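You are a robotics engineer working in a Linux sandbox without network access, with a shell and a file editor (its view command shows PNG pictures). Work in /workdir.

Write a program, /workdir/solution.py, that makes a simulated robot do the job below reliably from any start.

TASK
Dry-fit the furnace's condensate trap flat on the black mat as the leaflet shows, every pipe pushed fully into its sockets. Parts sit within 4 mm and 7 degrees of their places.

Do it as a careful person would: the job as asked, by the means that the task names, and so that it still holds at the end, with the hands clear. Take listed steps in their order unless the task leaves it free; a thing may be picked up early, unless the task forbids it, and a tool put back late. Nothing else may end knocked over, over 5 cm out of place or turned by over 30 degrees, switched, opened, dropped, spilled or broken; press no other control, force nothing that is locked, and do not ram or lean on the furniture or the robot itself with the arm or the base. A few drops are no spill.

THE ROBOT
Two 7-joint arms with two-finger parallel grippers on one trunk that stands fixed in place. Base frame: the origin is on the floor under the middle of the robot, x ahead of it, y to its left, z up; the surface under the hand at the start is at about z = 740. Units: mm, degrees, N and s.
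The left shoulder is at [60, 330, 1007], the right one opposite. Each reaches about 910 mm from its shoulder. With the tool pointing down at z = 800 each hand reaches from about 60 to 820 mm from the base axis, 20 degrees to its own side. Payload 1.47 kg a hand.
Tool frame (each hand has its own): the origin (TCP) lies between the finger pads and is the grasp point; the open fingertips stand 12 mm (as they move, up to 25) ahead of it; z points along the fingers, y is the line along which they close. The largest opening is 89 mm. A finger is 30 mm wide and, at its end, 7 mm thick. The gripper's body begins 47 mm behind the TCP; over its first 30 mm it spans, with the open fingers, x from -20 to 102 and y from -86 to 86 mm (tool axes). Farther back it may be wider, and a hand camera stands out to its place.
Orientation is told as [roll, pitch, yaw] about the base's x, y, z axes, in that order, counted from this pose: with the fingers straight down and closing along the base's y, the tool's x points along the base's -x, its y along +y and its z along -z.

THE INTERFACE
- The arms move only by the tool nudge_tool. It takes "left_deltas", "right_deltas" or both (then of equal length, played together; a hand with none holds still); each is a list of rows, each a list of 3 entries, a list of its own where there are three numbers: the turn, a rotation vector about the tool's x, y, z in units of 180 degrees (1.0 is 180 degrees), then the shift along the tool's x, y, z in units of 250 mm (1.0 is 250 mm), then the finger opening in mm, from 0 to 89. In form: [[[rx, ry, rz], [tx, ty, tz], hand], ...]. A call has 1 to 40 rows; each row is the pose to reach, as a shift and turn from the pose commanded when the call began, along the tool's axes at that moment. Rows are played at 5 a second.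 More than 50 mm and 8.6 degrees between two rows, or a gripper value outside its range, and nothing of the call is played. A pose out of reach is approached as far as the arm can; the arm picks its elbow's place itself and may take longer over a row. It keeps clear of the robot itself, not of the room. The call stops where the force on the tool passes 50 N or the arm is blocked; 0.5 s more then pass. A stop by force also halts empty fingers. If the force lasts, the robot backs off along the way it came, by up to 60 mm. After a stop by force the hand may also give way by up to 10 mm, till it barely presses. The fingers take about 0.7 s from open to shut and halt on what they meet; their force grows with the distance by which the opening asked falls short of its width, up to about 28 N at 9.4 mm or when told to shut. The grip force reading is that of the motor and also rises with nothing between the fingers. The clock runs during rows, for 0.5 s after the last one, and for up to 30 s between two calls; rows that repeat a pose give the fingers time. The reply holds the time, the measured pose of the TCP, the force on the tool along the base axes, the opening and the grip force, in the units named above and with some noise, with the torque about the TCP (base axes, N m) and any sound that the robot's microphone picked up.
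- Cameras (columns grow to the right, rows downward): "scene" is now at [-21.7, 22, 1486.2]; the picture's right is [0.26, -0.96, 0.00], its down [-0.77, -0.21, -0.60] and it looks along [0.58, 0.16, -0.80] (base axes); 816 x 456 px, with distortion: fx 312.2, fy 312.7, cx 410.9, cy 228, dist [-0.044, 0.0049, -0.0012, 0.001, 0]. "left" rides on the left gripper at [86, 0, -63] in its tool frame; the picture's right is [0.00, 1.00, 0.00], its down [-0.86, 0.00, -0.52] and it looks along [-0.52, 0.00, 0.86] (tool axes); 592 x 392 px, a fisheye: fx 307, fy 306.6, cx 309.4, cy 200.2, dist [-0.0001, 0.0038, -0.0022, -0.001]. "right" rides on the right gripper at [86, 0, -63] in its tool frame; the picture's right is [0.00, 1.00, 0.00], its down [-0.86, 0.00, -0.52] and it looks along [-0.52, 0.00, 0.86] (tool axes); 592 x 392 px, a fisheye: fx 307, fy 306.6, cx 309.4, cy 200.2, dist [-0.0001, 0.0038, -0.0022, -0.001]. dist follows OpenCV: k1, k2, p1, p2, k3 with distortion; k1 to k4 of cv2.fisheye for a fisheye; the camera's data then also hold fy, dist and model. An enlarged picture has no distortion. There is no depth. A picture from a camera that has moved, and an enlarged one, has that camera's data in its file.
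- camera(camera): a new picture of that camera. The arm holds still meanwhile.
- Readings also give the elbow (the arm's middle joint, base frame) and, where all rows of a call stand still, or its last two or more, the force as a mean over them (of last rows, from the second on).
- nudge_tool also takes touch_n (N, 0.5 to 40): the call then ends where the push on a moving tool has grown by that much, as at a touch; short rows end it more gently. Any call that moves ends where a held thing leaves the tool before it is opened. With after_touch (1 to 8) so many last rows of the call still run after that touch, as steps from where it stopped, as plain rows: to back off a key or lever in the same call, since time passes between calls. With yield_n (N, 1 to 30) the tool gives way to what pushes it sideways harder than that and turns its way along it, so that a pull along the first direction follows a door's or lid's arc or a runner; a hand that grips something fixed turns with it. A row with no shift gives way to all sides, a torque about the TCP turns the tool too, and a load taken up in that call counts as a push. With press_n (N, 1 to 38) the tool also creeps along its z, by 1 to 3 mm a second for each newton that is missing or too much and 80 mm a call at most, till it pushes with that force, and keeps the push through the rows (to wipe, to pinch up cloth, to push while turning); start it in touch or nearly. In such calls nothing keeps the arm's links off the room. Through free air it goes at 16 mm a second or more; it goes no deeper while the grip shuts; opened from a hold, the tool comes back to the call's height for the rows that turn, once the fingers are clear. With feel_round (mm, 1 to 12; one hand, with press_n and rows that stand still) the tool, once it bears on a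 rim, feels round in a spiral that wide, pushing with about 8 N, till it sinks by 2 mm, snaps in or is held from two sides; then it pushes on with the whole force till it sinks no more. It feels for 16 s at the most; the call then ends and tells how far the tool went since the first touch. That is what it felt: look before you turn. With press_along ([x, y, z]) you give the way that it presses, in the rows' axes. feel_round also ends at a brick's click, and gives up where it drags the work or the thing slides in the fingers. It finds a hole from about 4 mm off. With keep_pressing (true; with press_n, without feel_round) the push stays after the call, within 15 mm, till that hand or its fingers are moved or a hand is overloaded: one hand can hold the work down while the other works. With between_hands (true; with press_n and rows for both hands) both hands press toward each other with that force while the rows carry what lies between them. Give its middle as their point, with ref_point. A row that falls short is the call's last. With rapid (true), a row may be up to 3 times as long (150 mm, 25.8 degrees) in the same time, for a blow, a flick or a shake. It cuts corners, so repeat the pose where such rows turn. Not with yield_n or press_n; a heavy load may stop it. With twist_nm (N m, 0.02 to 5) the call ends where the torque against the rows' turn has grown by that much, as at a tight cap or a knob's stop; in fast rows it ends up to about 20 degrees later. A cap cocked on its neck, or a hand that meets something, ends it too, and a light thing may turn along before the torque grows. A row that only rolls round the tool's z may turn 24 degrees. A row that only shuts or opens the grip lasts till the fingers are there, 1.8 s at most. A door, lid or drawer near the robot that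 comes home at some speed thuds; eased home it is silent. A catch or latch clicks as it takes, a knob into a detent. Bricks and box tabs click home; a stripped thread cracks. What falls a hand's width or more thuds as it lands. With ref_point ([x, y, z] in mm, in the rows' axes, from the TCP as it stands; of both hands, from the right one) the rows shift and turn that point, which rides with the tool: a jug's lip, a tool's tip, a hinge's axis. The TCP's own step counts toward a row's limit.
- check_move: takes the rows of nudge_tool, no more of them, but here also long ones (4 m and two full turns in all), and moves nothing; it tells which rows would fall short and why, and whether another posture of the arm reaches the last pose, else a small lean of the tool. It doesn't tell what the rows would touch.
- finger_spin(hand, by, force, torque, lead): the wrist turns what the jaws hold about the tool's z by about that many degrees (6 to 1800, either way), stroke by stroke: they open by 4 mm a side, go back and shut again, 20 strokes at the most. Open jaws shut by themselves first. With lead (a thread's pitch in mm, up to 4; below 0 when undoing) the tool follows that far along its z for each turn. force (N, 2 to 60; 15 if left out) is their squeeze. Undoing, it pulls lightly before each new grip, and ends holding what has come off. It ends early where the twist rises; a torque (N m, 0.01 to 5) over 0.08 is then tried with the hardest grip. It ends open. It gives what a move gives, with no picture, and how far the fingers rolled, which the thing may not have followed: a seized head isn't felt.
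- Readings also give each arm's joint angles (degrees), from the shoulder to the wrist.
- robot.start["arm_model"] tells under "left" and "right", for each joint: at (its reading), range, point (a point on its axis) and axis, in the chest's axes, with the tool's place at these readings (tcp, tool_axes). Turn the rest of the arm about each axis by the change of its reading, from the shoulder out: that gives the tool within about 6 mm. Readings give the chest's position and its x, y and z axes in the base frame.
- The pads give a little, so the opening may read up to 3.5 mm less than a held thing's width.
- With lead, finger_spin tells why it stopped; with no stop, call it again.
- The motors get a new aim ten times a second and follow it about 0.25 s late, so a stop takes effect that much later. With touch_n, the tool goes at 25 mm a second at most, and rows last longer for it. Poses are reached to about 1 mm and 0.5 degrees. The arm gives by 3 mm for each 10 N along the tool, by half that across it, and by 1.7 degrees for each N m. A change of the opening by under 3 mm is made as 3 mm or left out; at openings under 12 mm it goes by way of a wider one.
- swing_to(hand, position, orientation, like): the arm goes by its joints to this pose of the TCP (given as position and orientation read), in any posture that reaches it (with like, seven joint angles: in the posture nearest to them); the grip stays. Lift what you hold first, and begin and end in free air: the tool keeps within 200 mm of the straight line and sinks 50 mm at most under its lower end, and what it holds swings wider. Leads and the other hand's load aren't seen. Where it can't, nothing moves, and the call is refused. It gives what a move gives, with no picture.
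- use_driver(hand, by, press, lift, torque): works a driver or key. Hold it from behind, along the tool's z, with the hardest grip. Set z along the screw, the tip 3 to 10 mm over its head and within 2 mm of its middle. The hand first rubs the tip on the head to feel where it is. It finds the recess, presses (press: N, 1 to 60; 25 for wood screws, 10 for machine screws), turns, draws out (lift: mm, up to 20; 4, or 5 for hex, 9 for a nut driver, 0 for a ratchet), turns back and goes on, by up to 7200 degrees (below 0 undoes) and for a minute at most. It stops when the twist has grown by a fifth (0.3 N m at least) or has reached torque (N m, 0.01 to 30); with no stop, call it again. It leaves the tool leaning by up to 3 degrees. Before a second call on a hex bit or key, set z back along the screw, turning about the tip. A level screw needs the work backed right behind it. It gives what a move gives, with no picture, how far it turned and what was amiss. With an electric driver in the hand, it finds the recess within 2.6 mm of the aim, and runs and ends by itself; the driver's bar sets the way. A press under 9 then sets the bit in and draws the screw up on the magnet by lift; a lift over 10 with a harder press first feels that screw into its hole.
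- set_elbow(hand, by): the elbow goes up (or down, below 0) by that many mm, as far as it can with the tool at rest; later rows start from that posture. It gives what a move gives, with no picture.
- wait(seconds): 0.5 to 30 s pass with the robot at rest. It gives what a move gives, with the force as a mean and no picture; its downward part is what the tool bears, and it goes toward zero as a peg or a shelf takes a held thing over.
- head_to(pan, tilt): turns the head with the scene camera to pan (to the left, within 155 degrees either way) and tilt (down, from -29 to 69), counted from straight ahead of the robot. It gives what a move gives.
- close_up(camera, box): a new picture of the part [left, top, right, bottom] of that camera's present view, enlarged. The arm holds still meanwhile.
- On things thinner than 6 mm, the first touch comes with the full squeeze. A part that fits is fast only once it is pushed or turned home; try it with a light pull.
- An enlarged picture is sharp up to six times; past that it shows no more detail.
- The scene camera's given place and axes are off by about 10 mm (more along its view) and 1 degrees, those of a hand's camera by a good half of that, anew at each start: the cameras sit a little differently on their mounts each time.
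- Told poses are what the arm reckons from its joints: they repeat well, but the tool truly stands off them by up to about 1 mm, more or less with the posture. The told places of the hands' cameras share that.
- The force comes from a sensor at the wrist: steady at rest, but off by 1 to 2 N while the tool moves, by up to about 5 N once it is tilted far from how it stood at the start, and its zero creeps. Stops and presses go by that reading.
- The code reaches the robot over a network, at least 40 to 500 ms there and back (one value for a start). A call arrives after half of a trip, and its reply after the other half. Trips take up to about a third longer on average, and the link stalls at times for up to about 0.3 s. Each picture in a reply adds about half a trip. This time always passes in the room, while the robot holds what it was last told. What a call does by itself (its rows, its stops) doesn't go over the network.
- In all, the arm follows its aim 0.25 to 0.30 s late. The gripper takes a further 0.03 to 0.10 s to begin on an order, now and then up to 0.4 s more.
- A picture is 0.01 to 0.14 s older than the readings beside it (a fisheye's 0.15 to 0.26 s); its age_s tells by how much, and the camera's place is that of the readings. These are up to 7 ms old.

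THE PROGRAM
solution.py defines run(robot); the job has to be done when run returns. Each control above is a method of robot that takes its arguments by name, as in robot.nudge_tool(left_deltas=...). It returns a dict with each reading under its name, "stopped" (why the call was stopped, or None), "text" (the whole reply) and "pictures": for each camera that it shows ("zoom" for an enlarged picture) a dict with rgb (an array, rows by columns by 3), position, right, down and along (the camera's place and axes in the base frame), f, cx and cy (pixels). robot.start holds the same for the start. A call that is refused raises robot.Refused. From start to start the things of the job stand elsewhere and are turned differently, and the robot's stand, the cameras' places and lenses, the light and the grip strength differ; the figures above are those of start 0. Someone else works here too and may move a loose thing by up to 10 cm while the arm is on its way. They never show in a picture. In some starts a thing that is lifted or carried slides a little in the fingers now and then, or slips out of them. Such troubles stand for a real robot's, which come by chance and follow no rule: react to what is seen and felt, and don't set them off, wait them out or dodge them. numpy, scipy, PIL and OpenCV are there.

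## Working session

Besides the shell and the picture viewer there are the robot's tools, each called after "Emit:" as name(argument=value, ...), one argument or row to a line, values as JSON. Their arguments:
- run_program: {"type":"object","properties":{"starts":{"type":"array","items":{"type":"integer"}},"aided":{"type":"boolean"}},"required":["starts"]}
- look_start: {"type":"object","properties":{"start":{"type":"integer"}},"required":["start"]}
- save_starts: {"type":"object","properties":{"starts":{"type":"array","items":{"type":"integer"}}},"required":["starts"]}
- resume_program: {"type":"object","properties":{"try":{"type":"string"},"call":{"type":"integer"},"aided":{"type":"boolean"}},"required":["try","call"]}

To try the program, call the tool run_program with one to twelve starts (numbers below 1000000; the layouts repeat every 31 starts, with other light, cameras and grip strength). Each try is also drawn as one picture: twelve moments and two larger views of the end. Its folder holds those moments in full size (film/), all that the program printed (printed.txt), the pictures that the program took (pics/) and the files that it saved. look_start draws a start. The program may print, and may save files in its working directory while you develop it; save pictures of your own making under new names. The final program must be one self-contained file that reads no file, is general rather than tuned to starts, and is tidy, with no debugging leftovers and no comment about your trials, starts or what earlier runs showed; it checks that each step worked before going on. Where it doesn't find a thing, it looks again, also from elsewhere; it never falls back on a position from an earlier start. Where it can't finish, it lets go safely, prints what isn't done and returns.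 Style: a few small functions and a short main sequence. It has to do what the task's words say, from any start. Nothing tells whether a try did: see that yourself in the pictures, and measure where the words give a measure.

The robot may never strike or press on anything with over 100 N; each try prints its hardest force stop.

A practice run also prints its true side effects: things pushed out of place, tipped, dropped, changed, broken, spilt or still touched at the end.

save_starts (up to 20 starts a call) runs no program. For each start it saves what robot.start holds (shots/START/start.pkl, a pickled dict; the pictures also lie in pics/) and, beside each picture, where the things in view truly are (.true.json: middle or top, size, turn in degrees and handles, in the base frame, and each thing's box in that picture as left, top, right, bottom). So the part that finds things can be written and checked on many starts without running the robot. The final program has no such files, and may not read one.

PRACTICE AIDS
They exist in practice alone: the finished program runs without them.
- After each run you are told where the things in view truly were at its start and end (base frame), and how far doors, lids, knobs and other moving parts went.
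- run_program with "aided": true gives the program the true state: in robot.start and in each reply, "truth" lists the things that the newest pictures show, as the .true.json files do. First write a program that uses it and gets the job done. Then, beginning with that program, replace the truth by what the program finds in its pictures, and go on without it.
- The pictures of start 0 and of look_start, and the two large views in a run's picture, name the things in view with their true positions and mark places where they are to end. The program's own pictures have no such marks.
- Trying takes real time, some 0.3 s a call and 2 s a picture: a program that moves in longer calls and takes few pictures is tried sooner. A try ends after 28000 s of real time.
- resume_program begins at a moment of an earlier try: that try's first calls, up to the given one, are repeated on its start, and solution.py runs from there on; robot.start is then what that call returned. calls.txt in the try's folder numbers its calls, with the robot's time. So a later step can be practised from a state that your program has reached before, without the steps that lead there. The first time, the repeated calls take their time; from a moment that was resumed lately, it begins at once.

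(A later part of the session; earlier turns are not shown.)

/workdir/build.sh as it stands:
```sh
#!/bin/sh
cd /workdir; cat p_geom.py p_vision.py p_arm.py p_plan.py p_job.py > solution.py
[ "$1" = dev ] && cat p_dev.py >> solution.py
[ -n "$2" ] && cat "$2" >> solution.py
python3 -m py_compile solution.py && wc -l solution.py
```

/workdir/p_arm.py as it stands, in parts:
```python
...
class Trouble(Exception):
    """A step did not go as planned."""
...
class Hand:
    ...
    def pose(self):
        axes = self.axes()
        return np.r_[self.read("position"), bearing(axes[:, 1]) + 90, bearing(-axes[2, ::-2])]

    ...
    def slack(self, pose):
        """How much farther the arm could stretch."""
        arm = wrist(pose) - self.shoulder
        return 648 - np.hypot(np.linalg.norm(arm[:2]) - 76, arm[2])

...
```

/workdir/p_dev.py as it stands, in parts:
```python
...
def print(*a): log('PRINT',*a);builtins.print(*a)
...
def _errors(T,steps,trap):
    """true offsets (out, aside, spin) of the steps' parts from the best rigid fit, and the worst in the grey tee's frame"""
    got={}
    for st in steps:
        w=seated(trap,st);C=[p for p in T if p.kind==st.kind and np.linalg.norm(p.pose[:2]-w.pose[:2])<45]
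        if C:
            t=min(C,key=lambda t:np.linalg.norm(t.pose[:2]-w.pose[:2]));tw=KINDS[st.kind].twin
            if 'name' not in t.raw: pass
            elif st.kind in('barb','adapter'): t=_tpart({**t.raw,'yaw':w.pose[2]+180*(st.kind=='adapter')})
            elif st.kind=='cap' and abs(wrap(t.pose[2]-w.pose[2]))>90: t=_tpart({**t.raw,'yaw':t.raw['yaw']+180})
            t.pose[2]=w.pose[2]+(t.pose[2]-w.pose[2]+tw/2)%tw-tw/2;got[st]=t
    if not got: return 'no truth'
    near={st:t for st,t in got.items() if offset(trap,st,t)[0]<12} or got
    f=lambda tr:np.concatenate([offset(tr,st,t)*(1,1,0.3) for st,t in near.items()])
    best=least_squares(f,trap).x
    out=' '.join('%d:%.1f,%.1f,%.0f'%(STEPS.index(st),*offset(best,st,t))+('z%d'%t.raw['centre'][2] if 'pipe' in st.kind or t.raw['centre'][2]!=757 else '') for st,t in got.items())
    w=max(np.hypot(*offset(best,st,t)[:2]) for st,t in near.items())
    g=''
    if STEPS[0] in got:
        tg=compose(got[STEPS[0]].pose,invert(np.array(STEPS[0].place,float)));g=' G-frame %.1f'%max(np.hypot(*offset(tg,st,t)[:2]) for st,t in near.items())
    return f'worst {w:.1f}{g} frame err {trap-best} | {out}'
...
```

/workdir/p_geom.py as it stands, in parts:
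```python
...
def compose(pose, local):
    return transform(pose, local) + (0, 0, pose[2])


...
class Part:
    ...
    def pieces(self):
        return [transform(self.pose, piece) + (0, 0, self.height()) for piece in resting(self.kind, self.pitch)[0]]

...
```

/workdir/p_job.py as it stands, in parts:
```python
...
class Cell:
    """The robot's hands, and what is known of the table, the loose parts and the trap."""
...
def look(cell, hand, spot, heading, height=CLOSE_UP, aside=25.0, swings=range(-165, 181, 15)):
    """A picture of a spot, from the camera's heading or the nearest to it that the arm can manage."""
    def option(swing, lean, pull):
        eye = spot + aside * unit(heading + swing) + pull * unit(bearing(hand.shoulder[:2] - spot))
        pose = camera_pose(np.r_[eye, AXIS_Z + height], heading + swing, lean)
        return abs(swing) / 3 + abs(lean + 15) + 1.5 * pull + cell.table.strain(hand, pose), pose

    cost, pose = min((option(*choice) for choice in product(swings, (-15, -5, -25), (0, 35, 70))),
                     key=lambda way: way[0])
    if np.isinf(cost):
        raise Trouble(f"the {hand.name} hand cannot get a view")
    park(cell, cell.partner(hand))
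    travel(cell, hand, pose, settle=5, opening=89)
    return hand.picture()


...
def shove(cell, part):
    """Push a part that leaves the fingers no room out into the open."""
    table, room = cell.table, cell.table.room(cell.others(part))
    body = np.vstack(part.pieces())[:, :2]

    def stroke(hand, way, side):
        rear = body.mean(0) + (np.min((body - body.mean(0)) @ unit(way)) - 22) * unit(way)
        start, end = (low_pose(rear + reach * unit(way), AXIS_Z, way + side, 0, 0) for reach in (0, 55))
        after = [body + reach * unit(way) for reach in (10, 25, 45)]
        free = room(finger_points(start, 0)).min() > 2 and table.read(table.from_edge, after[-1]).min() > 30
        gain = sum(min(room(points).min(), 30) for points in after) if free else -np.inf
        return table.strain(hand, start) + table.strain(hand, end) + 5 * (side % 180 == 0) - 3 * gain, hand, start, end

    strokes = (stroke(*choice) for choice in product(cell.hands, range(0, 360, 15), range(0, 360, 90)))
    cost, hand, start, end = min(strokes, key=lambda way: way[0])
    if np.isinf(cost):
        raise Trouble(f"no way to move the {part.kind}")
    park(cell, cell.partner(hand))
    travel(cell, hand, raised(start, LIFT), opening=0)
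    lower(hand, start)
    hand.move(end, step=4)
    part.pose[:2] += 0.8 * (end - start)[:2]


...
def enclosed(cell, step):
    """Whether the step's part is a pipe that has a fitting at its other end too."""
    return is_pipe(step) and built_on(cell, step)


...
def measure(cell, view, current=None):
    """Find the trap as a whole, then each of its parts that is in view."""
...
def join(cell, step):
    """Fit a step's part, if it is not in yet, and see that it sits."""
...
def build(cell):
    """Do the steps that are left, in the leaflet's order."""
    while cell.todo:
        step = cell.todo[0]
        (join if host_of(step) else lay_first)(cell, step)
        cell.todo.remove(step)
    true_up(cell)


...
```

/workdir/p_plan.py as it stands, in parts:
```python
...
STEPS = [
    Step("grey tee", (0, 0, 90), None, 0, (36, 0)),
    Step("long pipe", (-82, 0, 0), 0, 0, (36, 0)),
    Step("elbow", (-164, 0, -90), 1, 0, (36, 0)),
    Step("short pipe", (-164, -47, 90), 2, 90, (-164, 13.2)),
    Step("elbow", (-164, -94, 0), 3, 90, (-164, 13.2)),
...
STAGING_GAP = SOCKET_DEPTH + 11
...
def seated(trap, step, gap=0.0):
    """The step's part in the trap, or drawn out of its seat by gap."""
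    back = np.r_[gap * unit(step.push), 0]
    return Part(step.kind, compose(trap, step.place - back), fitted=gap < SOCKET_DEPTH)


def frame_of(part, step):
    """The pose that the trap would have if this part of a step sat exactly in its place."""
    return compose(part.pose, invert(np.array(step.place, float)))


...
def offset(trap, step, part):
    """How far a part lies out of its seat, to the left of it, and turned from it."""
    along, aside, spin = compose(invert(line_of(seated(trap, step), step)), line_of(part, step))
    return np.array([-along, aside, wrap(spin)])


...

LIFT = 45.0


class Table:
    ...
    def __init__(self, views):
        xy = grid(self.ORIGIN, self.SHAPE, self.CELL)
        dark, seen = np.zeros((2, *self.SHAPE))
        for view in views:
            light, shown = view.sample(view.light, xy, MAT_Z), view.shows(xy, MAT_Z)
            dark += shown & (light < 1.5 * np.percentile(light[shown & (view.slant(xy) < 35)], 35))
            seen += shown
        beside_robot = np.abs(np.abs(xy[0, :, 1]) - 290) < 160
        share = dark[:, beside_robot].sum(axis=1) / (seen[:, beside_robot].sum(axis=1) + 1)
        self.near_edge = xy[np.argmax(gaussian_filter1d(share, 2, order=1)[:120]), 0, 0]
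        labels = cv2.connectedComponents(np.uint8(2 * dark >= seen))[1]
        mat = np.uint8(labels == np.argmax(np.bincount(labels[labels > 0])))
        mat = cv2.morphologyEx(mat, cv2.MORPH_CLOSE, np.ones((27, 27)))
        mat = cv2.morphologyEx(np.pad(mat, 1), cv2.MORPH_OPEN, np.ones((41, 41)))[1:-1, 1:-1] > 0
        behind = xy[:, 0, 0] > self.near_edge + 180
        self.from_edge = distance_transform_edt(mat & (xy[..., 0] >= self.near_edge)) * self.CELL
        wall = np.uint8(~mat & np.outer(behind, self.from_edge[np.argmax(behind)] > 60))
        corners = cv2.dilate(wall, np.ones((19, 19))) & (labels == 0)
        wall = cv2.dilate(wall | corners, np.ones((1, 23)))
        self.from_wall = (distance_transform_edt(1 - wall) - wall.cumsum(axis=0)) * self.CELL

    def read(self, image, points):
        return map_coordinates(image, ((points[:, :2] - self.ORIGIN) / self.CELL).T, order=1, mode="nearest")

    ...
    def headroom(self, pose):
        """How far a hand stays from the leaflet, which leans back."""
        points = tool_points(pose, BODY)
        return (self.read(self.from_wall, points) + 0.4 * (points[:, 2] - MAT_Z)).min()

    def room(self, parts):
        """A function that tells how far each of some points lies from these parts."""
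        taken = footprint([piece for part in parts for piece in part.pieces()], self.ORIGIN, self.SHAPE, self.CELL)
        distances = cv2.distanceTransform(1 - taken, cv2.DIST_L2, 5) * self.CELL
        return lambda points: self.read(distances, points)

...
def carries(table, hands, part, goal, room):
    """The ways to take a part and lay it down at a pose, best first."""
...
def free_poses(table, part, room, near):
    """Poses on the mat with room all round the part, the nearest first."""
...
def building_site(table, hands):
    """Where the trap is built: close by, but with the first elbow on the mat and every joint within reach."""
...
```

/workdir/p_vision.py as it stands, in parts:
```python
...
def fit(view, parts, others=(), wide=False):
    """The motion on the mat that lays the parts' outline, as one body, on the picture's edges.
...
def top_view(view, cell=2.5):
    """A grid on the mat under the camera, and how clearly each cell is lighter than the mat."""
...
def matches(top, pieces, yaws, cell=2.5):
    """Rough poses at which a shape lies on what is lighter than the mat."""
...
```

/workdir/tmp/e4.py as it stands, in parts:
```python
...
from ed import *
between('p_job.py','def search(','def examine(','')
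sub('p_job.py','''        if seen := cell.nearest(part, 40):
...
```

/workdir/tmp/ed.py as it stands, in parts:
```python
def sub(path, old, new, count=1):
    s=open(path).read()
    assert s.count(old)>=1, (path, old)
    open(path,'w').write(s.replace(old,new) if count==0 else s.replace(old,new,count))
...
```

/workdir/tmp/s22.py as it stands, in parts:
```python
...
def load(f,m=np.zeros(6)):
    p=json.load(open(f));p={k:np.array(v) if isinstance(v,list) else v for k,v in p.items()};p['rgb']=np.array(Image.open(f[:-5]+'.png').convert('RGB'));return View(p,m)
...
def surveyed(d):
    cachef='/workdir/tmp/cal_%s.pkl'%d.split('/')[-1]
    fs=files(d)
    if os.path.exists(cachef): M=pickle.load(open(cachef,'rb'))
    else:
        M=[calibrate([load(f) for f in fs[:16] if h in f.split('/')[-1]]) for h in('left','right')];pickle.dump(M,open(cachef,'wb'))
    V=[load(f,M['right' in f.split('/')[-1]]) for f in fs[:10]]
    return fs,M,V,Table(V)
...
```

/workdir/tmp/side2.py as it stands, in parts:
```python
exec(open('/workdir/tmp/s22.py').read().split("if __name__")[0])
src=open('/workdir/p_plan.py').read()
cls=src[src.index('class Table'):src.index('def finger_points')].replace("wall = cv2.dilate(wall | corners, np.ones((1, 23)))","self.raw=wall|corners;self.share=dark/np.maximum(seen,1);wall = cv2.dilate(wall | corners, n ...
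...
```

```bash
cd /workdir; cat tmp/ed.py; cat > tmp/e1.py <<'E'
exec(open('/workdir/tmp/ed.py').read())
E
python3 - <<'E'
s=open('/workdir/p_plan.py').read()
old="""        corners = cv2.dilate(wall, np.ones((19, 19))) & (labels == 0)
        wall = cv2.dilate(wall | corners, np.ones((1, 23)))
        self.from_wall = (distance_transform_edt(1 - wall) - wall.cumsum(axis=0)) * self.CELL
"""
new="""        self.wall = wall | cv2.dilate(wall, np.ones((19, 19))) & (labels == 0)
        self.keep_off(SIDE_MARGIN)

    def keep_off(self, margin):
        \"\"\"Keep the hands this much farther from the leaflet's sides, which are mapped less well than its front.\"\"\"
        self.margin = margin
        wall = cv2.dilate(self.wall, np.ones((1, 2 * round(margin / self.CELL) + 1)))
        self.from_wall = (distance_transform_edt(1 - wall) - wall.cumsum(axis=0)) * self.CELL
"""
assert old in s
s=s.replace(old,new).replace("LIFT = 45.0\n","LIFT = 45.0\nSIDE_MARGIN = 27.5\n")
open('/workdir/p_plan.py','w').write(s)
E
cat > tmp/s22c.py <<'E'
exec(open('/workdir/tmp/s22.py').read().split("if __name__")[0])
d='/workdir/runs/034_start22'
fs,M,V,T=surveyed(d)
hands=[Hand(None,{},n) for n in('left','right')]
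trap=building_site(T,hands);print('site',trap)
laid=[seated(trap,s) for s in STEPS[:12]];room=T.room(laid)
goal=seated(trap,STEPS[12],STAGING_GAP).pose
for yaw in(-6.6,173.4):
  cap=Part('cap',np.array([765.6,-210.8,yaw]))
  for m in(27.5,13.75,10,6.9,3.4,0):
    T.keep_off(m)
    W=carries(T,hands,cap,goal,room)
    st=[w for p in islice(free_poses(T,cap,room,(cap.pose[:2]+2*goal[:2])/3),15) for w in carries(T,hands,cap,p,room)]
    print(yaw,m,len(W),len(st),[(round(w.cost),w.hand.name,w.width,w.pick,round(w.hand.slack(w.pick)),round(T.headroom(w.pick))) for w in (W or st)[:2]])
E
OMP_NUM_THREADS=1 python3 tmp/s22c.py
```

```text
def sub(path, old, new, count=1):
    s=open(path).read()
    assert s.count(old)>=1, (path, old)
    open(path,'w').write(s.replace(old,new) if count==0 else s.replace(old,new,count))
def between(path, a, b, new):
    s=open(path).read();i=s.index(a);j=s.index(b,i) if b else len(s)
    open(path,'w').write(s[:i]+new+s[j:])
site [547.5  45.    0. ]
-6.6 27.5 0 0 []
-6.6 13.75 0 31 [(64, 'right', np.float64(24.0), array([ 764.7, -218.7,  771.6,   83.4,  -28. ]), 32, 16), (69, 'right', np.float64(24.0), array([ 765. , -216. ,  771.1,  -96.6,   20. ]), 28, 15)]
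-6.6 10 0 31 [(61, 'right', np.float64(24.0), array([ 765. , -216. ,  771.1,  -96.6,   20. ]), 28, 20), (64, 'right', np.float64(24.0), array([ 764.7, -218.7,  771.6,   83.4,  -28. ]), 32, 17)]
-6.6 6.9 0 31 [(53, 'right', np.float64(24.0), array([ 765. , -216. ,  771.1,  -96.6,   20. ]), 28, 22), (64, 'right', np.float64(24.0), array([ 764.7, -218.7,  771.6,   83.4,  -28. ]), 32, 17)]
-6.6 3.4 3 66 [(40, 'right', 33, array([ 763.4, -210.5,  769.2,   -6.6,  -10. ]), 52, 9), (41, 'right', 33, array([ 760.5, -210.2,  770.6,   -6.6,  -20. ]), 94, 11)]
-6.6 0 3 67 [(32, 'right', 33, array([ 763.4, -210.5,  769.2,   -6.6,  -10. ]), 52, 11), (34, 'right', 33, array([ 760.5, -210.2,  770.6,   -6.6,  -20. ]), 94, 13)]
173.4 27.5 0 0 []
173.4 13.75 0 31 [(64, 'right', np.float64(24.0), array([ 764.7, -218.7,  771.6,   83.4,  -28. ]), 32, 16), (69, 'right', np.float64(24.0), array([ 765. , -216. ,  771.1,  263.4,   20. ]), 28, 15)]
173.4 10 0 31 [(61, 'right', np.float64(24.0), array([ 765. , -216. ,  771.1,  263.4,   20. ]), 28, 20), (64, 'right', np.float64(24.0), array([ 764.7, -218.7,  771.6,   83.4,  -28. ]), 32, 17)]
173.4 6.9 0 31 [(53, 'right', np.float64(24.0), array([ 765. , -216. ,  771.1,  263.4,   20. ]), 28, 22), (64, 'right', np.float64(24.0), array([ 764.7, -218.7,  771.6,   83.4,  -28. ]), 32, 17)]
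173.4 3.4 0 66 [(41, 'right', 33, array([ 760.5, -210.2,  770.6,  353.4,  -20. ]), 94, 11), (44, 'right', 33, array([ 757.9, -209.9,  771.1,  353.4,  -28. ]), 126, 12)]
173.4 0 0 67 [(34, 'right', 33, array([ 760.5, -210.2,  770.6,  353.4,  -20. ]), 94, 13), (41, 'right', 33, array([ 757.9, -209.9,  771.1,  353.4,  -28. ]), 126, 13)]
```

```bash
cd /workdir; python3 - <<'E'
exec(open('/workdir/tmp/ed.py').read())
sub('p_job.py','''    if np.isinf(cost):
        raise Trouble(f"no way to move the {part.kind}")
''','''    if np.isinf(cost):
        table.keep_off(max(table.margin / 2, 7))
        raise Trouble(f"no way to move the {part.kind}")
''')
sub('p_job.py','''    """Push a part that leaves the fingers no room out into the open."""''','''    """Push a part that leaves the fingers no room out into the open; failing that, dare nearer to the leaflet."""''')
sub('p_job.py','''        cell.todo.remove(step)
''','''        cell.todo.remove(step)
        cell.table.keep_off(SIDE_MARGIN)
''')
E
cat > tmp/final.py <<'E'
"""final.py RUN...: the finished trap measured in the last left-hand pictures of unaided runs"""
exec(open('/workdir/tmp/s22.py').read().split("if __name__")[0])
for name in sys.argv[1:]:
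    d='/workdir/runs/'+name
    fs,M,V,T=surveyed(d)
    f=[f for f in fs if 'left' in f.split('/')[-1]][-1];v=load(f,M[0])
    shape=[piece for s in STEPS for piece in seated(np.zeros(3),s).pieces()]
    best=None
    for pose in matches(top_view(v),shape,np.arange(-30,31,3)):
        r=fit(v,[seated(pose,s) for s in STEPS],wide=True)
        if best is None or r.support>best[0]: best=(r.support,compose(r.motion,pose))
    if best is None: print(name,'no trap');continue
    c=Cell.__new__(Cell);c.table=T;c.trap=best[1];c.laid={s:seated(c.trap,s) for s in STEPS};c.loose=[];c.todo=[]
    try: measure(c,v);measure(c,v)
    except Trouble as t: print(name,t);continue
    steps=[s for s in STEPS if not enclosed(c,s)]
    e=np.array([offset(c.trap,s,c.laid[s]) for s in steps]);g=frame_of(c.laid[STEPS[0]],STEPS[0]);eg=np.array([offset(g,s,c.laid[s]) for s in steps])
    print(name,f.split('/')[-1],'trap',c.trap,'best %.1f mm %.1f deg | G-frame %.1f mm %.1f deg | min support %.2f |'%(np.hypot(*e.T[:2]).max(),abs(e[:,2]).max(),np.hypot(*eg.T[:2]).max(),abs(eg[:,2]).max(),min(c.laid[s].support for s in steps)),' '.join('%d:%.1f,%.1f,%.0f'%(STEPS.index(s),*x) for s,x in zip(steps,e)),flush=True)
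E
export OMP_NUM_THREADS=1; (python3 tmp/final.py 034_start{16,17,18,19,20,21} > tmp/f1.txt 2>&1 &  python3 tmp/final.py 034_start{25,23,24,26,27} > tmp/f2.txt 2>&1; wait); cat tmp/f1.txt tmp/f2.txt
```

```text
034_start16 1078_left.json trap [517.6  42.8   0.2] best 1.1 mm 1.6 deg | G-frame 2.6 mm 2.1 deg | min support 0.93 | 0:0.2,0.4,-1 2:0.6,1.0,2 4:-0.3,-0.1,-1 6:0.4,0.3,0 8:0.1,0.4,-0 11:-0.3,-0.2,-0 12:-0.2,-0.1,0 13:0.6,-0.5,-0
034_start17 1109_left.json trap [645.7  41.7   0.4] best 2.0 mm 1.7 deg | G-frame 2.2 mm 1.5 deg | min support 0.87 | 0:-0.2,0.4,-0 2:-0.0,0.2,-0 4:0.7,1.7,-2 6:-0.4,0.6,1 8:-0.5,-0.1,0 11:0.5,0.5,1 12:1.8,-0.8,1 13:1.2,-0.1,1
034_start18 1099_left.json trap [540.5  43.9  -0.9] best 1.7 mm 0.8 deg | G-frame 2.3 mm 1.0 deg | min support 0.94 | 0:-0.1,0.1,-0 2:0.3,-0.2,-0 4:1.5,0.9,0 6:-0.4,0.1,0 8:0.0,-0.2,-0 11:0.7,1.0,-1 12:1.4,-0.5,1 13:0.3,0.5,-0
034_start19 1039_left.json trap [550.3  44.3   3.1] best 0.8 mm 0.8 deg | G-frame 2.1 mm 0.8 deg | min support 0.93 | 0:0.6,-0.2,-1 2:0.8,0.2,0 4:0.2,-0.1,0 6:0.5,-0.3,-1 8:0.3,-0.1,0 11:0.7,0.3,0 12:-0.0,0.6,-1 13:0.3,-0.0,-0
034_start20 904_left.json trap [540.8  44.6   0.9] best 1.7 mm 1.4 deg | G-frame 1.9 mm 1.2 deg | min support 0.83 | 0:0.1,0.1,-0 2:1.0,0.5,1 4:0.1,0.0,-0 6:0.6,-0.1,-1 8:0.9,1.5,-1 11:0.7,-0.2,-0 12:0.2,-0.2,1 13:0.5,0.4,0
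034_start21 1071_left.json trap [548.8  37.6   0. ] best 0.8 mm 1.2 deg | G-frame 1.5 mm 1.7 deg | min support 0.90 | 0:-0.3,0.2,-0 2:-0.4,0.4,1 4:0.1,0.6,-0 6:-0.6,0.3,0 8:0.6,-0.4,1 11:0.5,-0.7,1 12:0.5,0.3,-0 13:0.7,0.0,1
034_start25 1082_left.json trap [588.8  46.9   2.8] best 2.4 mm 2.4 deg | G-frame 2.5 mm 2.4 deg | min support 0.91 | 0:0.3,0.3,0 2:-0.3,0.3,-1 4:1.2,0.7,-0 6:-0.3,0.5,0 8:-0.3,-0.3,1 11:1.6,1.8,-2 12:0.1,-0.3,1 13:1.1,-0.1,0
034_start23 998_left.json trap [548.5  40.3   0.6] best 1.8 mm 1.0 deg | G-frame 2.8 mm 1.2 deg | min support 0.92 | 0:-0.0,1.1,0 2:-0.6,1.0,-0 4:0.2,0.3,-1 6:0.1,1.8,-0 8:-0.1,1.0,1 11:0.4,-0.2,1 12:0.0,-1.1,0 13:1.5,-0.1,-0
034_start24 1069_left.json trap [598.4  41.3   1.2] best 1.1 mm 2.5 deg | G-frame 1.5 mm 2.2 deg | min support 0.91 | 0:0.5,-0.1,-0 2:0.2,-0.2,0 4:0.8,0.3,0 6:0.4,-0.5,-1 8:0.2,-0.5,0 11:0.9,0.6,-2 12:0.1,0.5,0 13:0.2,0.3,-1
034_start26 999_left.json trap [549.9  48.1   0.1] best 1.3 mm 2.3 deg | G-frame 1.7 mm 2.5 deg | min support 0.94 | 0:-0.6,-0.2,-0 2:-0.6,0.2,-0 4:0.7,1.1,-0 6:-0.5,-0.3,-0 8:-0.1,-0.8,0 11:0.2,-0.7,2 12:0.9,0.4,0 13:0.1,-0.2,-1
034_start27 1107_left.json trap [543.5  49.2   1.1] best 1.9 mm 1.3 deg | G-frame 3.3 mm 1.7 deg | min support 0.94 | 0:-0.0,1.3,-0 2:-0.2,0.3,0 4:0.8,0.3,-0 6:-0.3,1.2,0 8:-0.2,0.6,1 11:1.9,0.3,1 12:1.2,-1.0,-0 13:1.3,0.5,0
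```

```bash
cd /workdir; ./build.sh; awk 'length>120' solution.py | wc -l; python3 -m pyflakes solution.py 2>&1 | head; mkdir -p old/v035; cp p_*.py solution.py old/v035/; md5sum solution.py
python3 - <<'E'
import glob,json,re
for d in sorted(glob.glob('/workdir/runs/034_start*')):
    n=0
    for f in glob.glob(d+'/pics/*_left.json'):
        p=json.load(open(f))['position']
        n+= abs(p[0]-580)<12 and abs(p[1]-430)<12 and abs(p[2]-1120)<12
    print(d.split('/')[-1],'overviews',n,open(d+'/calls.txt').read().strip().split('\n')[-1])
E
```

```text
1495 solution.py
0
python3.13: No module named pyflakes
a6ad6f003895d8aee4aa6c6c7cee59f3  solution.py
034_start16 overviews 2 1021 2384.0 s nudge_tool
034_start17 overviews 3 1053 2263.5 s nudge_tool
034_start18 overviews 2 1041 2272.5 s nudge_tool
034_start19 overviews 2 984 1990.8 s nudge_tool
034_start20 overviews 1 850 1855.6 s nudge_tool
034_start21 overviews 1 1013 2046.5 s nudge_tool
034_start22 overviews 20 1395 4030.6 s swing_to
034_start23 overviews 1 942 1981.8 s nudge_tool
034_start24 overviews 3 1013 2234.3 s nudge_tool
034_start25 overviews 2 1024 2144.2 s nudge_tool
034_start26 overviews 3 942 2306.1 s nudge_tool
034_start27 overviews 4 1048 2181.0 s nudge_tool
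```

Emit:
run_program(
  starts=[53,84,28,29,30,94,100,102,104,105,131,149],
)

```text
start 53: the program ran to its end; ended at 3964 s after 1676 calls; force stops 0; side effects: none; picture: runs/036_start53/film.png
truly, at the start (base frame, mm): grey trap tee middle [543.0, 36.0, 757.0], turned 54.0 degrees; long drain pipe middle [424.0, 336.0, 753.0], turned -89.0 degrees; trap elbow middle [524.0, -335.0, 757.0], turned 113.0 degrees; short drain pipe middle [575.0, 189.0, 753.0], turned -68.0 degrees; trap elbow middle [519.0, -230.0, 757.0], turned -138.0 degrees; medium drain pipe middle [430.0, 255.0, 753.0], turned -101.0 degrees; white trap tee middle [540.0, -131.0, 757.0], turned 40.0 degrees; medium drain pipe middle [464.0, 134.0, 753.0], turned -125.0 degrees; short drain pipe middle [651.0, 278.0, 753.0], turned -101.0 degrees; hose barb middle [514.0, -453.0, 757.0], turned -60.0 degrees; short drain pipe middle [563.0, 372.0, 753.0], turned -93.0 degrees; cleanout cap middle [766.0, -210.0, 757.0], turned -96.0 degrees; short drain pipe middle [628.0, 87.0, 753.0], turned -19.0 degrees; threaded adapter middle [633.0, -441.0, 757.0], turned -57.0 degrees
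truly, at the end (base frame, mm): grey trap tee middle [657.0, -180.0, 757.0], turned 95.0 degrees; long drain pipe middle [487.0, 55.0, 755.0], turned 78.0 degrees; trap elbow middle [392.0, -34.0, 757.0], turned -7.0 degrees; short drain pipe middle [389.0, 23.0, 755.0], turned 170.0 degrees; trap elbow middle [406.0, 62.0, 757.0], turned -101.0 degrees; medium drain pipe middle [444.0, -49.0, 756.0], turned -95.0 degrees; white trap tee middle [510.0, -63.0, 757.0], turned -92.0 degrees; medium drain pipe middle [576.0, -55.0, 755.0], turned -92.0 degrees; short drain pipe middle [554.0, 88.0, 755.0], turned 177.0 degrees; hose barb middle [507.0, -135.0, 757.0], turned 80.0 degrees; short drain pipe middle [583.0, 36.0, 753.0], turned -92.0 degrees; cleanout cap middle [624.0, 38.0, 757.0], turned -91.0 degrees; short drain pipe middle [508.0, -100.0, 756.0], turned 0.0 degrees; threaded adapter middle [556.0, 125.0, 757.0], turned 87.0 degrees
Not done: the left hand did not get a grip. Still to fit: nothing.

start 84: the program ran to its end; ended at 2843 s after 1254 calls; force stops 0; side effects: none; picture: runs/036_start84/film.png
truly, at the start (base frame, mm): grey trap tee middle [543.0, 36.0, 757.0], turned 54.0 degrees; long drain pipe middle [424.0, 336.0, 753.0], turned -89.0 degrees; trap elbow middle [524.0, -335.0, 757.0], turned 113.0 degrees; short drain pipe middle [575.0, 189.0, 753.0], turned -68.0 degrees; trap elbow middle [519.0, -230.0, 757.0], turned -138.0 degrees; medium drain pipe middle [430.0, 255.0, 753.0], turned -101.0 degrees; white trap tee middle [540.0, -131.0, 757.0], turned 40.0 degrees; medium drain pipe middle [464.0, 134.0, 753.0], turned -125.0 degrees; short drain pipe middle [651.0, 278.0, 753.0], turned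 -101.0 degrees; hose barb middle [514.0, -453.0, 757.0], turned -60.0 degrees; short drain pipe middle [563.0, 372.0, 753.0], turned -93.0 degrees; cleanout cap middle [766.0, -210.0, 757.0], turned -96.0 degrees; short drain pipe middle [628.0, 87.0, 753.0], turned -19.0 degrees; threaded adapter middle [633.0, -441.0, 757.0], turned -57.0 degrees
truly, at the end (base frame, mm): grey trap tee middle [546.0, 52.0, 757.0], turned 94.0 degrees; long drain pipe middle [464.0, 37.0, 756.0], turned -87.0 degrees; trap elbow middle [396.0, -51.0, 757.0], turned 3.0 degrees; short drain pipe middle [385.0, -15.0, 756.0], turned -177.0 degrees; trap elbow middle [392.0, 23.0, 757.0], turned -86.0 degrees; medium drain pipe middle [449.0, -58.0, 756.0], turned -86.0 degrees; white trap tee middle [511.0, -64.0, 757.0], turned -87.0 degrees; medium drain pipe middle [574.0, -50.0, 755.0], turned -87.0 degrees; short drain pipe middle [542.0, 90.0, 756.0], turned -174.0 degrees; hose barb middle [516.0, -136.0, 757.0], turned -89.0 degrees; short drain pipe middle [593.0, 46.0, 756.0], turned -86.0 degrees; cleanout cap middle [616.0, 47.0, 757.0], turned -86.0 degrees; short drain pipe middle [514.0, -101.0, 756.0], turned -177.0 degrees; threaded adapter middle [538.0, 124.0, 757.0], turned 7.0 degrees

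start 28: the program ran to its end; ended at 2066 s after 981 calls; force stops 0; side effects: none; picture: runs/036_start28/film.png
truly, at the start (base frame, mm): grey trap tee middle [715.0, -209.0, 757.0], turned -53.0 degrees; long drain pipe middle [482.0, 480.0, 753.0], turned -83.0 degrees; trap elbow middle [418.0, -9.0, 757.0], turned 133.0 degrees; short drain pipe middle [585.0, 235.0, 753.0], turned -95.0 degrees; trap elbow middle [545.0, -142.0, 757.0], turned 60.0 degrees; medium drain pipe middle [414.0, 357.0, 753.0], turned -110.0 degrees; white trap tee middle [542.0, 0.0, 757.0], turned -150.0 degrees; medium drain pipe middle [434.0, 167.0, 753.0], turned -54.0 degrees; short drain pipe middle [464.0, 248.0, 753.0], turned -101.0 degrees; hose barb middle [453.0, -359.0, 757.0], turned -106.0 degrees; short drain pipe middle [643.0, 380.0, 753.0], turned -106.0 degrees; cleanout cap middle [542.0, -280.0, 757.0], turned -70.0 degrees; short drain pipe middle [667.0, 310.0, 753.0], turned 13.0 degrees; threaded adapter middle [692.0, -312.0, 757.0], turned -117.0 degrees
truly, at the end (base frame, mm): grey trap tee middle [516.0, 60.0, 757.0], turned 92.0 degrees; long drain pipe middle [435.0, 48.0, 756.0], turned -88.0 degrees; trap elbow middle [363.0, 36.0, 757.0], turned -88.0 degrees; short drain pipe middle [480.0, -93.0, 756.0], turned -179.0 degrees; trap elbow middle [364.0, -39.0, 757.0], turned 1.0 degrees; medium drain pipe middle [542.0, -44.0, 755.0], turned -89.0 degrees; white trap tee middle [479.0, -55.0, 757.0], turned -89.0 degrees; medium drain pipe middle [416.0, -47.0, 756.0], turned -88.0 degrees; short drain pipe middle [354.0, -2.0, 756.0], turned -180.0 degrees; hose barb middle [481.0, -128.0, 757.0], turned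 116.0 degrees; short drain pipe middle [564.0, 51.0, 756.0], turned -88.0 degrees; cleanout cap middle [587.0, 52.0, 757.0], turned -88.0 degrees; short drain pipe middle [515.0, 98.0, 756.0], turned 180.0 degrees; threaded adapter middle [514.0, 132.0, 757.0], turned 89.0 degrees

start 29: the program ran to its end; ended at 2018 s after 972 calls; force stops 0; side effects: none; picture: runs/036_start29/film.png
truly, at the start (base frame, mm): grey trap tee middle [530.0, -42.0, 757.0], turned -22.0 degrees; long drain pipe middle [542.0, 431.0, 753.0], turned -89.0 degrees; trap elbow middle [426.0, -107.0, 757.0], turned 63.0 degrees; short drain pipe middle [571.0, 198.0, 753.0], turned -53.0 degrees; trap elbow middle [634.0, -181.0, 757.0], turned -76.0 degrees; medium drain pipe middle [448.0, 304.0, 753.0], turned -103.0 degrees; white trap tee middle [660.0, -515.0, 757.0], turned -106.0 degrees; medium drain pipe middle [443.0, 213.0, 753.0], turned -73.0 degrees; short drain pipe middle [576.0, 303.0, 753.0], turned -71.0 degrees; hose barb middle [640.0, -393.0, 757.0], turned -75.0 degrees; short drain pipe middle [546.0, 376.0, 753.0], turned -85.0 degrees; cleanout cap middle [638.0, -297.0, 757.0], turned -118.0 degrees; short drain pipe middle [642.0, 183.0, 753.0], turned 13.0 degrees; threaded adapter middle [729.0, -356.0, 757.0], turned -66.0 degrees
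truly, at the end (base frame, mm): grey trap tee middle [546.0, 55.0, 757.0], turned 91.0 degrees; long drain pipe middle [464.0, 45.0, 756.0], turned -90.0 degrees; trap elbow middle [392.0, 34.0, 757.0], turned -88.0 degrees; short drain pipe middle [383.0, -4.0, 756.0], turned 2.0 degrees; trap elbow middle [394.0, -41.0, 757.0], turned 1.0 degrees; medium drain pipe middle [571.0, -47.0, 755.0], turned -89.0 degrees; white trap tee middle [508.0, -58.0, 757.0], turned -89.0 degrees; medium drain pipe middle [446.0, -49.0, 756.0], turned -89.0 degrees; short drain pipe middle [545.0, 93.0, 756.0], turned -179.0 degrees; hose barb middle [510.0, -132.0, 757.0], turned 103.0 degrees; short drain pipe middle [593.0, 47.0, 756.0], turned -87.0 degrees; cleanout cap middle [617.0, 48.0, 757.0], turned -89.0 degrees; short drain pipe middle [509.0, -96.0, 756.0], turned -178.0 degrees; threaded adapter middle [544.0, 126.0, 757.0], turned 98.0 degrees

start 30: the program ran to its end; ended at 3515 s after 1503 calls; force stops 0; side effects: none; picture: runs/036_start30/film.png
truly, at the start (base frame, mm): grey trap tee middle [424.0, -41.0, 757.0], turned -31.0 degrees; long drain pipe middle [382.0, 450.0, 753.0], turned -80.0 degrees; trap elbow middle [538.0, -436.0, 757.0], turned 145.0 degrees; short drain pipe middle [503.0, 221.0, 753.0], turned -106.0 degrees; trap elbow middle [474.0, -233.0, 757.0], turned -19.0 degrees; medium drain pipe middle [377.0, 364.0, 753.0], turned -109.0 degrees; white trap tee middle [520.0, 92.0, 757.0], turned 90.0 degrees; medium drain pipe middle [402.0, 278.0, 753.0], turned -102.0 degrees; short drain pipe middle [585.0, 235.0, 753.0], turned -65.0 degrees; hose barb middle [546.0, -315.0, 757.0], turned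 -56.0 degrees; short drain pipe middle [674.0, 415.0, 753.0], turned -92.0 degrees; cleanout cap middle [591.0, -248.0, 757.0], turned -86.0 degrees; short drain pipe middle [563.0, 362.0, 753.0], turned -28.0 degrees; threaded adapter middle [620.0, -363.0, 757.0], turned -67.0 degrees; leaflet middle [749.0, 6.0, 873.0], turned -87.0 degrees
truly, at the end (base frame, mm): grey trap tee middle [511.0, 58.0, 757.0], turned 90.0 degrees; long drain pipe middle [429.0, 48.0, 756.0], turned -90.0 degrees; trap elbow middle [356.0, -36.0, 757.0], turned 1.0 degrees; short drain pipe middle [472.0, -92.0, 756.0], turned -179.0 degrees; trap elbow middle [357.0, 38.0, 757.0], turned -90.0 degrees; medium drain pipe middle [533.0, -44.0, 755.0], turned 90.0 degrees; white trap tee middle [471.0, -55.0, 757.0], turned -89.0 degrees; medium drain pipe middle [409.0, -46.0, 756.0], turned -89.0 degrees; short drain pipe middle [558.0, 48.0, 756.0], turned -90.0 degrees; hose barb middle [472.0, -128.0, 757.0], turned 95.0 degrees; short drain pipe middle [510.0, 96.0, 756.0], turned -178.0 degrees; cleanout cap middle [581.0, 49.0, 757.0], turned -90.0 degrees; short drain pipe middle [347.0, 1.0, 756.0], turned -6.0 degrees; threaded adapter middle [509.0, 130.0, 757.0], turned 93.0 degrees

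start 94: the program ran to its end; ended at 2385 s after 1000 calls; force stops 0; side effects: none; picture: runs/036_start94/film.png
truly, at the start (base frame, mm): grey trap tee middle [493.0, -104.0, 757.0], turned 136.0 degrees; long drain pipe middle [452.0, 472.0, 753.0], turned -73.0 degrees; trap elbow middle [455.0, 15.0, 757.0], turned 121.0 degrees; short drain pipe middle [524.0, 268.0, 753.0], turned -96.0 degrees; trap elbow middle [398.0, -343.0, 757.0], turned -157.0 degrees; medium drain pipe middle [480.0, 398.0, 753.0], turned -75.0 degrees; white trap tee middle [577.0, -451.0, 757.0], turned -130.0 degrees; medium drain pipe middle [430.0, 273.0, 753.0], turned -95.0 degrees; short drain pipe middle [619.0, 355.0, 753.0], turned -101.0 degrees; hose barb middle [518.0, -301.0, 757.0], turned -85.0 degrees; short drain pipe middle [714.0, 435.0, 753.0], turned -56.0 degrees; cleanout cap middle [588.0, -232.0, 757.0], turned -70.0 degrees; short drain pipe middle [704.0, 235.0, 753.0], turned 12.0 degrees; threaded adapter middle [590.0, -321.0, 757.0], turned -60.0 degrees; leaflet middle [773.0, -31.0, 873.0], turned -89.0 degrees
truly, at the end (base frame, mm): grey trap tee middle [536.0, 55.0, 757.0], turned 90.0 degrees; long drain pipe middle [454.0, 45.0, 756.0], turned -90.0 degrees; trap elbow middle [382.0, 36.0, 757.0], turned -91.0 degrees; short drain pipe middle [371.0, -2.0, 756.0], turned 179.0 degrees; trap elbow middle [381.0, -39.0, 757.0], turned -1.0 degrees; medium drain pipe middle [558.0, -49.0, 755.0], turned 90.0 degrees; white trap tee middle [495.0, -59.0, 757.0], turned -90.0 degrees; medium drain pipe middle [433.0, -49.0, 756.0], turned -90.0 degrees; short drain pipe middle [536.0, 92.0, 756.0], turned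 180.0 degrees; hose barb middle [495.0, -131.0, 757.0], turned 180.0 degrees; short drain pipe middle [583.0, 45.0, 756.0], turned -90.0 degrees; cleanout cap middle [607.0, 45.0, 757.0], turned -90.0 degrees; short drain pipe middle [495.0, -96.0, 756.0], turned -180.0 degrees; threaded adapter middle [536.0, 126.0, 757.0], turned 90.0 degrees

start 100: the program ran to its end; ended at 2586 s after 1183 calls; force stops 0; side effects: none; picture: runs/036_start100/film.png
truly, at the start (base frame, mm): grey trap tee middle [636.0, 218.0, 757.0], turned -120.0 degrees; long drain pipe middle [598.0, 553.0, 753.0], turned -100.0 degrees; trap elbow middle [645.0, 108.0, 757.0], turned -24.0 degrees; short drain pipe middle [729.0, 276.0, 753.0], turned -86.0 degrees; trap elbow middle [560.0, -313.0, 757.0], turned 170.0 degrees; medium drain pipe middle [554.0, 466.0, 753.0], turned -107.0 degrees; white trap tee middle [636.0, -11.0, 757.0], turned 31.0 degrees; medium drain pipe middle [526.0, 332.0, 753.0], turned -112.0 degrees; short drain pipe middle [670.0, 402.0, 753.0], turned -125.0 degrees; hose barb middle [663.0, -227.0, 757.0], turned -87.0 degrees; short drain pipe middle [833.0, 529.0, 753.0], turned -76.0 degrees; cleanout cap middle [768.0, -6.0, 757.0], turned -106.0 degrees; short drain pipe middle [794.0, 369.0, 753.0], turned -20.0 degrees; threaded adapter middle [653.0, -111.0, 757.0], turned -63.0 degrees
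truly, at the end (base frame, mm): grey trap tee middle [646.0, 55.0, 757.0], turned 88.0 degrees; long drain pipe middle [564.0, 49.0, 756.0], turned -92.0 degrees; trap elbow middle [491.0, 42.0, 757.0], turned -92.0 degrees; short drain pipe middle [480.0, 4.0, 756.0], turned 177.0 degrees; trap elbow middle [488.0, -34.0, 757.0], turned -3.0 degrees; medium drain pipe middle [666.0, -49.0, 755.0], turned -92.0 degrees; white trap tee middle [601.0, -57.0, 757.0], turned -92.0 degrees; medium drain pipe middle [540.0, -45.0, 756.0], turned -91.0 degrees; short drain pipe middle [648.0, 93.0, 756.0], turned 177.0 degrees; hose barb middle [599.0, -129.0, 757.0], turned 50.0 degrees; short drain pipe middle [693.0, 44.0, 756.0], turned -91.0 degrees; cleanout cap middle [716.0, 44.0, 757.0], turned -92.0 degrees; short drain pipe middle [600.0, -94.0, 756.0], turned -2.0 degrees; threaded adapter middle [649.0, 127.0, 757.0], turned 87.0 degrees

start 102: the program ran to its end; ended at 2603 s after 1223 calls; force stops 0; side effects: none; picture: runs/036_start102/film.png
truly, at the start (base frame, mm): grey trap tee middle [587.0, 241.0, 757.0], turned -143.0 degrees; long drain pipe middle [657.0, 533.0, 753.0], turned -98.0 degrees; trap elbow middle [507.0, -124.0, 757.0], turned 114.0 degrees; short drain pipe middle [697.0, 281.0, 753.0], turned -110.0 degrees; trap elbow middle [596.0, -366.0, 757.0], turned 45.0 degrees; medium drain pipe middle [527.0, 403.0, 753.0], turned -98.0 degrees; white trap tee middle [689.0, 6.0, 757.0], turned 78.0 degrees; medium drain pipe middle [576.0, 329.0, 753.0], turned -82.0 degrees; short drain pipe middle [706.0, 344.0, 753.0], turned -65.0 degrees; hose barb middle [626.0, -233.0, 757.0], turned -121.0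 degrees; short drain pipe middle [672.0, 412.0, 753.0], turned -82.0 degrees; cleanout cap middle [770.0, -162.0, 757.0], turned -113.0 degrees; short drain pipe middle [809.0, 345.0, 753.0], turned 34.0 degrees; threaded adapter middle [719.0, -297.0, 757.0], turned -109.0 degrees
truly, at the end (base frame, mm): grey trap tee middle [648.0, 56.0, 757.0], turned 90.0 degrees; long drain pipe middle [566.0, 47.0, 756.0], turned -90.0 degrees; trap elbow middle [493.0, 37.0, 757.0], turned -90.0 degrees; short drain pipe middle [484.0, 0.0, 756.0], turned 180.0 degrees; trap elbow middle [493.0, -38.0, 757.0], turned 0.0 degrees; medium drain pipe middle [672.0, -46.0, 755.0], turned -90.0 degrees; white trap tee middle [608.0, -56.0, 757.0], turned -90.0 degrees; medium drain pipe middle [546.0, -47.0, 756.0], turned -89.0 degrees; short drain pipe middle [608.0, -94.0, 756.0], turned 0.0 degrees; hose barb middle [608.0, -129.0, 757.0], turned 180.0 degrees; short drain pipe middle [695.0, 47.0, 756.0], turned -90.0 degrees; cleanout cap middle [718.0, 47.0, 757.0], turned -90.0 degrees; short drain pipe middle [648.0, 94.0, 756.0], turned 180.0 degrees; threaded adapter middle [648.0, 128.0, 757.0], turned 84.0 degrees

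start 104: the program ran to its end; ended at 2138 s after 1026 calls; force stops 0; side effects: none; picture: runs/036_start104/film.png
truly, at the start (base frame, mm): grey trap tee middle [683.0, 31.0, 757.0], turned 69.0 degrees; long drain pipe middle [479.0, 364.0, 753.0], turned -88.0 degrees; trap elbow middle [717.0, -139.0, 757.0], turned -153.0 degrees; short drain pipe middle [652.0, 165.0, 753.0], turned -52.0 degrees; trap elbow middle [603.0, -278.0, 757.0], turned 91.0 degrees; medium drain pipe middle [550.0, 311.0, 753.0], turned -88.0 degrees; white trap tee middle [481.0, -62.0, 757.0], turned -138.0 degrees; medium drain pipe middle [555.0, 207.0, 753.0], turned -114.0 degrees; short drain pipe middle [648.0, 273.0, 753.0], turned -81.0 degrees; hose barb middle [496.0, -327.0, 757.0], turned -123.0 degrees; short drain pipe middle [671.0, 398.0, 753.0], turned -110.0 degrees; cleanout cap middle [747.0, -245.0, 757.0], turned -94.0 degrees; short drain pipe middle [774.0, 153.0, 753.0], turned 14.0 degrees; threaded adapter middle [637.0, -404.0, 757.0], turned -112.0 degrees
truly, at the end (base frame, mm): grey trap tee middle [597.0, 51.0, 757.0], turned 91.0 degrees; long drain pipe middle [515.0, 40.0, 756.0], turned -89.0 degrees; trap elbow middle [442.0, 29.0, 757.0], turned -89.0 degrees; short drain pipe middle [433.0, -9.0, 756.0], turned 0.0 degrees; trap elbow middle [443.0, -46.0, 757.0], turned 0.0 degrees; medium drain pipe middle [622.0, -53.0, 755.0], turned -90.0 degrees; white trap tee middle [558.0, -63.0, 757.0], turned -89.0 degrees; medium drain pipe middle [495.0, -55.0, 756.0], turned -88.0 degrees; short drain pipe middle [597.0, 89.0, 756.0], turned 179.0 degrees; hose barb middle [559.0, -136.0, 757.0], turned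 89.0 degrees; short drain pipe middle [644.0, 42.0, 756.0], turned -88.0 degrees; cleanout cap middle [667.0, 43.0, 757.0], turned -89.0 degrees; short drain pipe middle [558.0, -101.0, 756.0], turned -179.0 degrees; threaded adapter middle [598.0, 123.0, 757.0], turned -1.0 degrees

start 105: the program ran to its end; ended at 2392 s after 1039 calls; force stops 0; side effects: none; picture: runs/036_start105/film.png
truly, at the start (base frame, mm): grey trap tee middle [683.0, 51.0, 757.0], turned -161.0 degrees; long drain pipe middle [533.0, 410.0, 753.0], turned -83.0 degrees; trap elbow middle [565.0, -458.0, 757.0], turned 111.0 degrees; short drain pipe middle [697.0, 253.0, 753.0], turned -107.0 degrees; trap elbow middle [726.0, -125.0, 757.0], turned 52.0 degrees; medium drain pipe middle [548.0, 350.0, 753.0], turned -92.0 degrees; white trap tee middle [591.0, -160.0, 757.0], turned 8.0 degrees; medium drain pipe middle [582.0, 288.0, 753.0], turned -87.0 degrees; short drain pipe middle [686.0, 312.0, 753.0], turned -88.0 degrees; hose barb middle [625.0, -369.0, 757.0], turned -116.0 degrees; short drain pipe middle [792.0, 422.0, 753.0], turned -64.0 degrees; cleanout cap middle [778.0, -260.0, 757.0], turned -115.0 degrees; short drain pipe middle [753.0, 339.0, 753.0], turned 7.0 degrees; threaded adapter middle [671.0, -267.0, 757.0], turned -67.0 degrees
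truly, at the end (base frame, mm): grey trap tee middle [645.0, 57.0, 757.0], turned 91.0 degrees; long drain pipe middle [563.0, 47.0, 756.0], turned -89.0 degrees; trap elbow middle [491.0, -39.0, 757.0], turned 1.0 degrees; short drain pipe middle [481.0, -2.0, 756.0], turned 180.0 degrees; trap elbow middle [491.0, 36.0, 757.0], turned -89.0 degrees; medium drain pipe middle [668.0, -45.0, 755.0], turned -89.0 degrees; white trap tee middle [606.0, -56.0, 757.0], turned -88.0 degrees; medium drain pipe middle [543.0, -48.0, 756.0], turned -88.0 degrees; short drain pipe middle [607.0, -94.0, 756.0], turned -178.0 degrees; hose barb middle [608.0, -129.0, 757.0], turned 99.0 degrees; short drain pipe middle [692.0, 48.0, 756.0], turned -89.0 degrees; cleanout cap middle [715.0, 49.0, 757.0], turned -89.0 degrees; short drain pipe middle [645.0, 96.0, 756.0], turned 179.0 degrees; threaded adapter middle [644.0, 130.0, 757.0], turned 87.0 degrees

start 131: the program ran to its end; ended at 2187 s after 1061 calls; force stops 0; side effects: none; picture: runs/036_start131/film.png
truly, at the start (base frame, mm): grey trap tee middle [636.0, 218.0, 757.0], turned -120.0 degrees; long drain pipe middle [597.0, 553.0, 753.0], turned -100.0 degrees; trap elbow middle [645.0, 108.0, 757.0], turned -24.0 degrees; short drain pipe middle [729.0, 277.0, 753.0], turned -86.0 degrees; trap elbow middle [560.0, -313.0, 757.0], turned 170.0 degrees; medium drain pipe middle [554.0, 466.0, 753.0], turned -107.0 degrees; white trap tee middle [636.0, -10.0, 757.0], turned 31.0 degrees; medium drain pipe middle [526.0, 333.0, 753.0], turned -112.0 degrees; short drain pipe middle [670.0, 402.0, 753.0], turned -125.0 degrees; hose barb middle [663.0, -226.0, 757.0], turned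 -87.0 degrees; short drain pipe middle [833.0, 529.0, 753.0], turned -76.0 degrees; cleanout cap middle [768.0, -6.0, 757.0], turned -106.0 degrees; short drain pipe middle [794.0, 370.0, 753.0], turned -20.0 degrees; threaded adapter middle [653.0, -111.0, 757.0], turned -63.0 degrees
truly, at the end (base frame, mm): grey trap tee middle [645.0, 56.0, 757.0], turned 90.0 degrees; long drain pipe middle [563.0, 45.0, 756.0], turned -89.0 degrees; trap elbow middle [490.0, 35.0, 757.0], turned -91.0 degrees; short drain pipe middle [480.0, -2.0, 756.0], turned 179.0 degrees; trap elbow middle [489.0, -40.0, 757.0], turned 1.0 degrees; medium drain pipe middle [667.0, -49.0, 755.0], turned -90.0 degrees; white trap tee middle [604.0, -59.0, 757.0], turned -90.0 degrees; medium drain pipe middle [542.0, -49.0, 756.0], turned -90.0 degrees; short drain pipe middle [646.0, 94.0, 756.0], turned 178.0 degrees; hose barb middle [605.0, -131.0, 757.0], turned 94.0 degrees; short drain pipe middle [692.0, 46.0, 756.0], turned -90.0 degrees; cleanout cap middle [715.0, 46.0, 757.0], turned -90.0 degrees; short drain pipe middle [605.0, -96.0, 756.0], turned 1.0 degrees; threaded adapter middle [647.0, 127.0, 757.0], turned 70.0 degrees

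start 149: the program ran to its end; ended at 2632 s after 998 calls; force stops 0; side effects: none; picture: runs/036_start149/film.png
truly, at the start (base frame, mm): grey trap tee middle [482.0, 130.0, 757.0], turned -20.0 degrees; long drain pipe middle [529.0, 579.0, 753.0], turned -66.0 degrees; trap elbow middle [527.0, -121.0, 757.0], turned 29.0 degrees; short drain pipe middle [566.0, 368.0, 753.0], turned -59.0 degrees; trap elbow middle [566.0, -23.0, 757.0], turned 22.0 degrees; medium drain pipe middle [467.0, 486.0, 753.0], turned -82.0 degrees; white trap tee middle [795.0, -1.0, 757.0], turned -79.0 degrees; medium drain pipe middle [457.0, 323.0, 753.0], turned -89.0 degrees; short drain pipe middle [649.0, 441.0, 753.0], turned -66.0 degrees; hose barb middle [525.0, -258.0, 757.0], turned -63.0 degrees; short drain pipe middle [741.0, 532.0, 753.0], turned -121.0 degrees; cleanout cap middle [702.0, -112.0, 757.0], turned -61.0 degrees; short drain pipe middle [815.0, 367.0, 753.0], turned 35.0 degrees; threaded adapter middle [755.0, -190.0, 757.0], turned -114.0 degrees
truly, at the end (base frame, mm): grey trap tee middle [598.0, 55.0, 757.0], turned 91.0 degrees; long drain pipe middle [515.0, 43.0, 756.0], turned -88.0 degrees; trap elbow middle [443.0, 30.0, 757.0], turned -86.0 degrees; short drain pipe middle [435.0, -8.0, 756.0], turned -179.0 degrees; trap elbow middle [445.0, -45.0, 757.0], turned 1.0 degrees; medium drain pipe middle [467.0, 486.0, 753.0], turned -82.0 degrees; white trap tee middle [679.0, -55.0, 757.0], turned -107.0 degrees; medium drain pipe middle [499.0, -54.0, 755.0], turned -88.0 degrees; short drain pipe middle [649.0, 441.0, 753.0], turned -66.0 degrees; hose barb middle [525.0, -258.0, 757.0], turned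 -63.0 degrees; short drain pipe middle [741.0, 532.0, 753.0], turned -121.0 degrees; cleanout cap middle [702.0, -112.0, 757.0], turned -61.0 degrees; short drain pipe middle [815.0, 367.0, 753.0], turned 35.0 degrees; threaded adapter middle [755.0, -190.0, 757.0], turned -114.0 degrees
Not done: the white tee has moved. Still to fit: white tee, short pipe, medium pipe, short pipe, short pipe, adapter, cap, barb.
```

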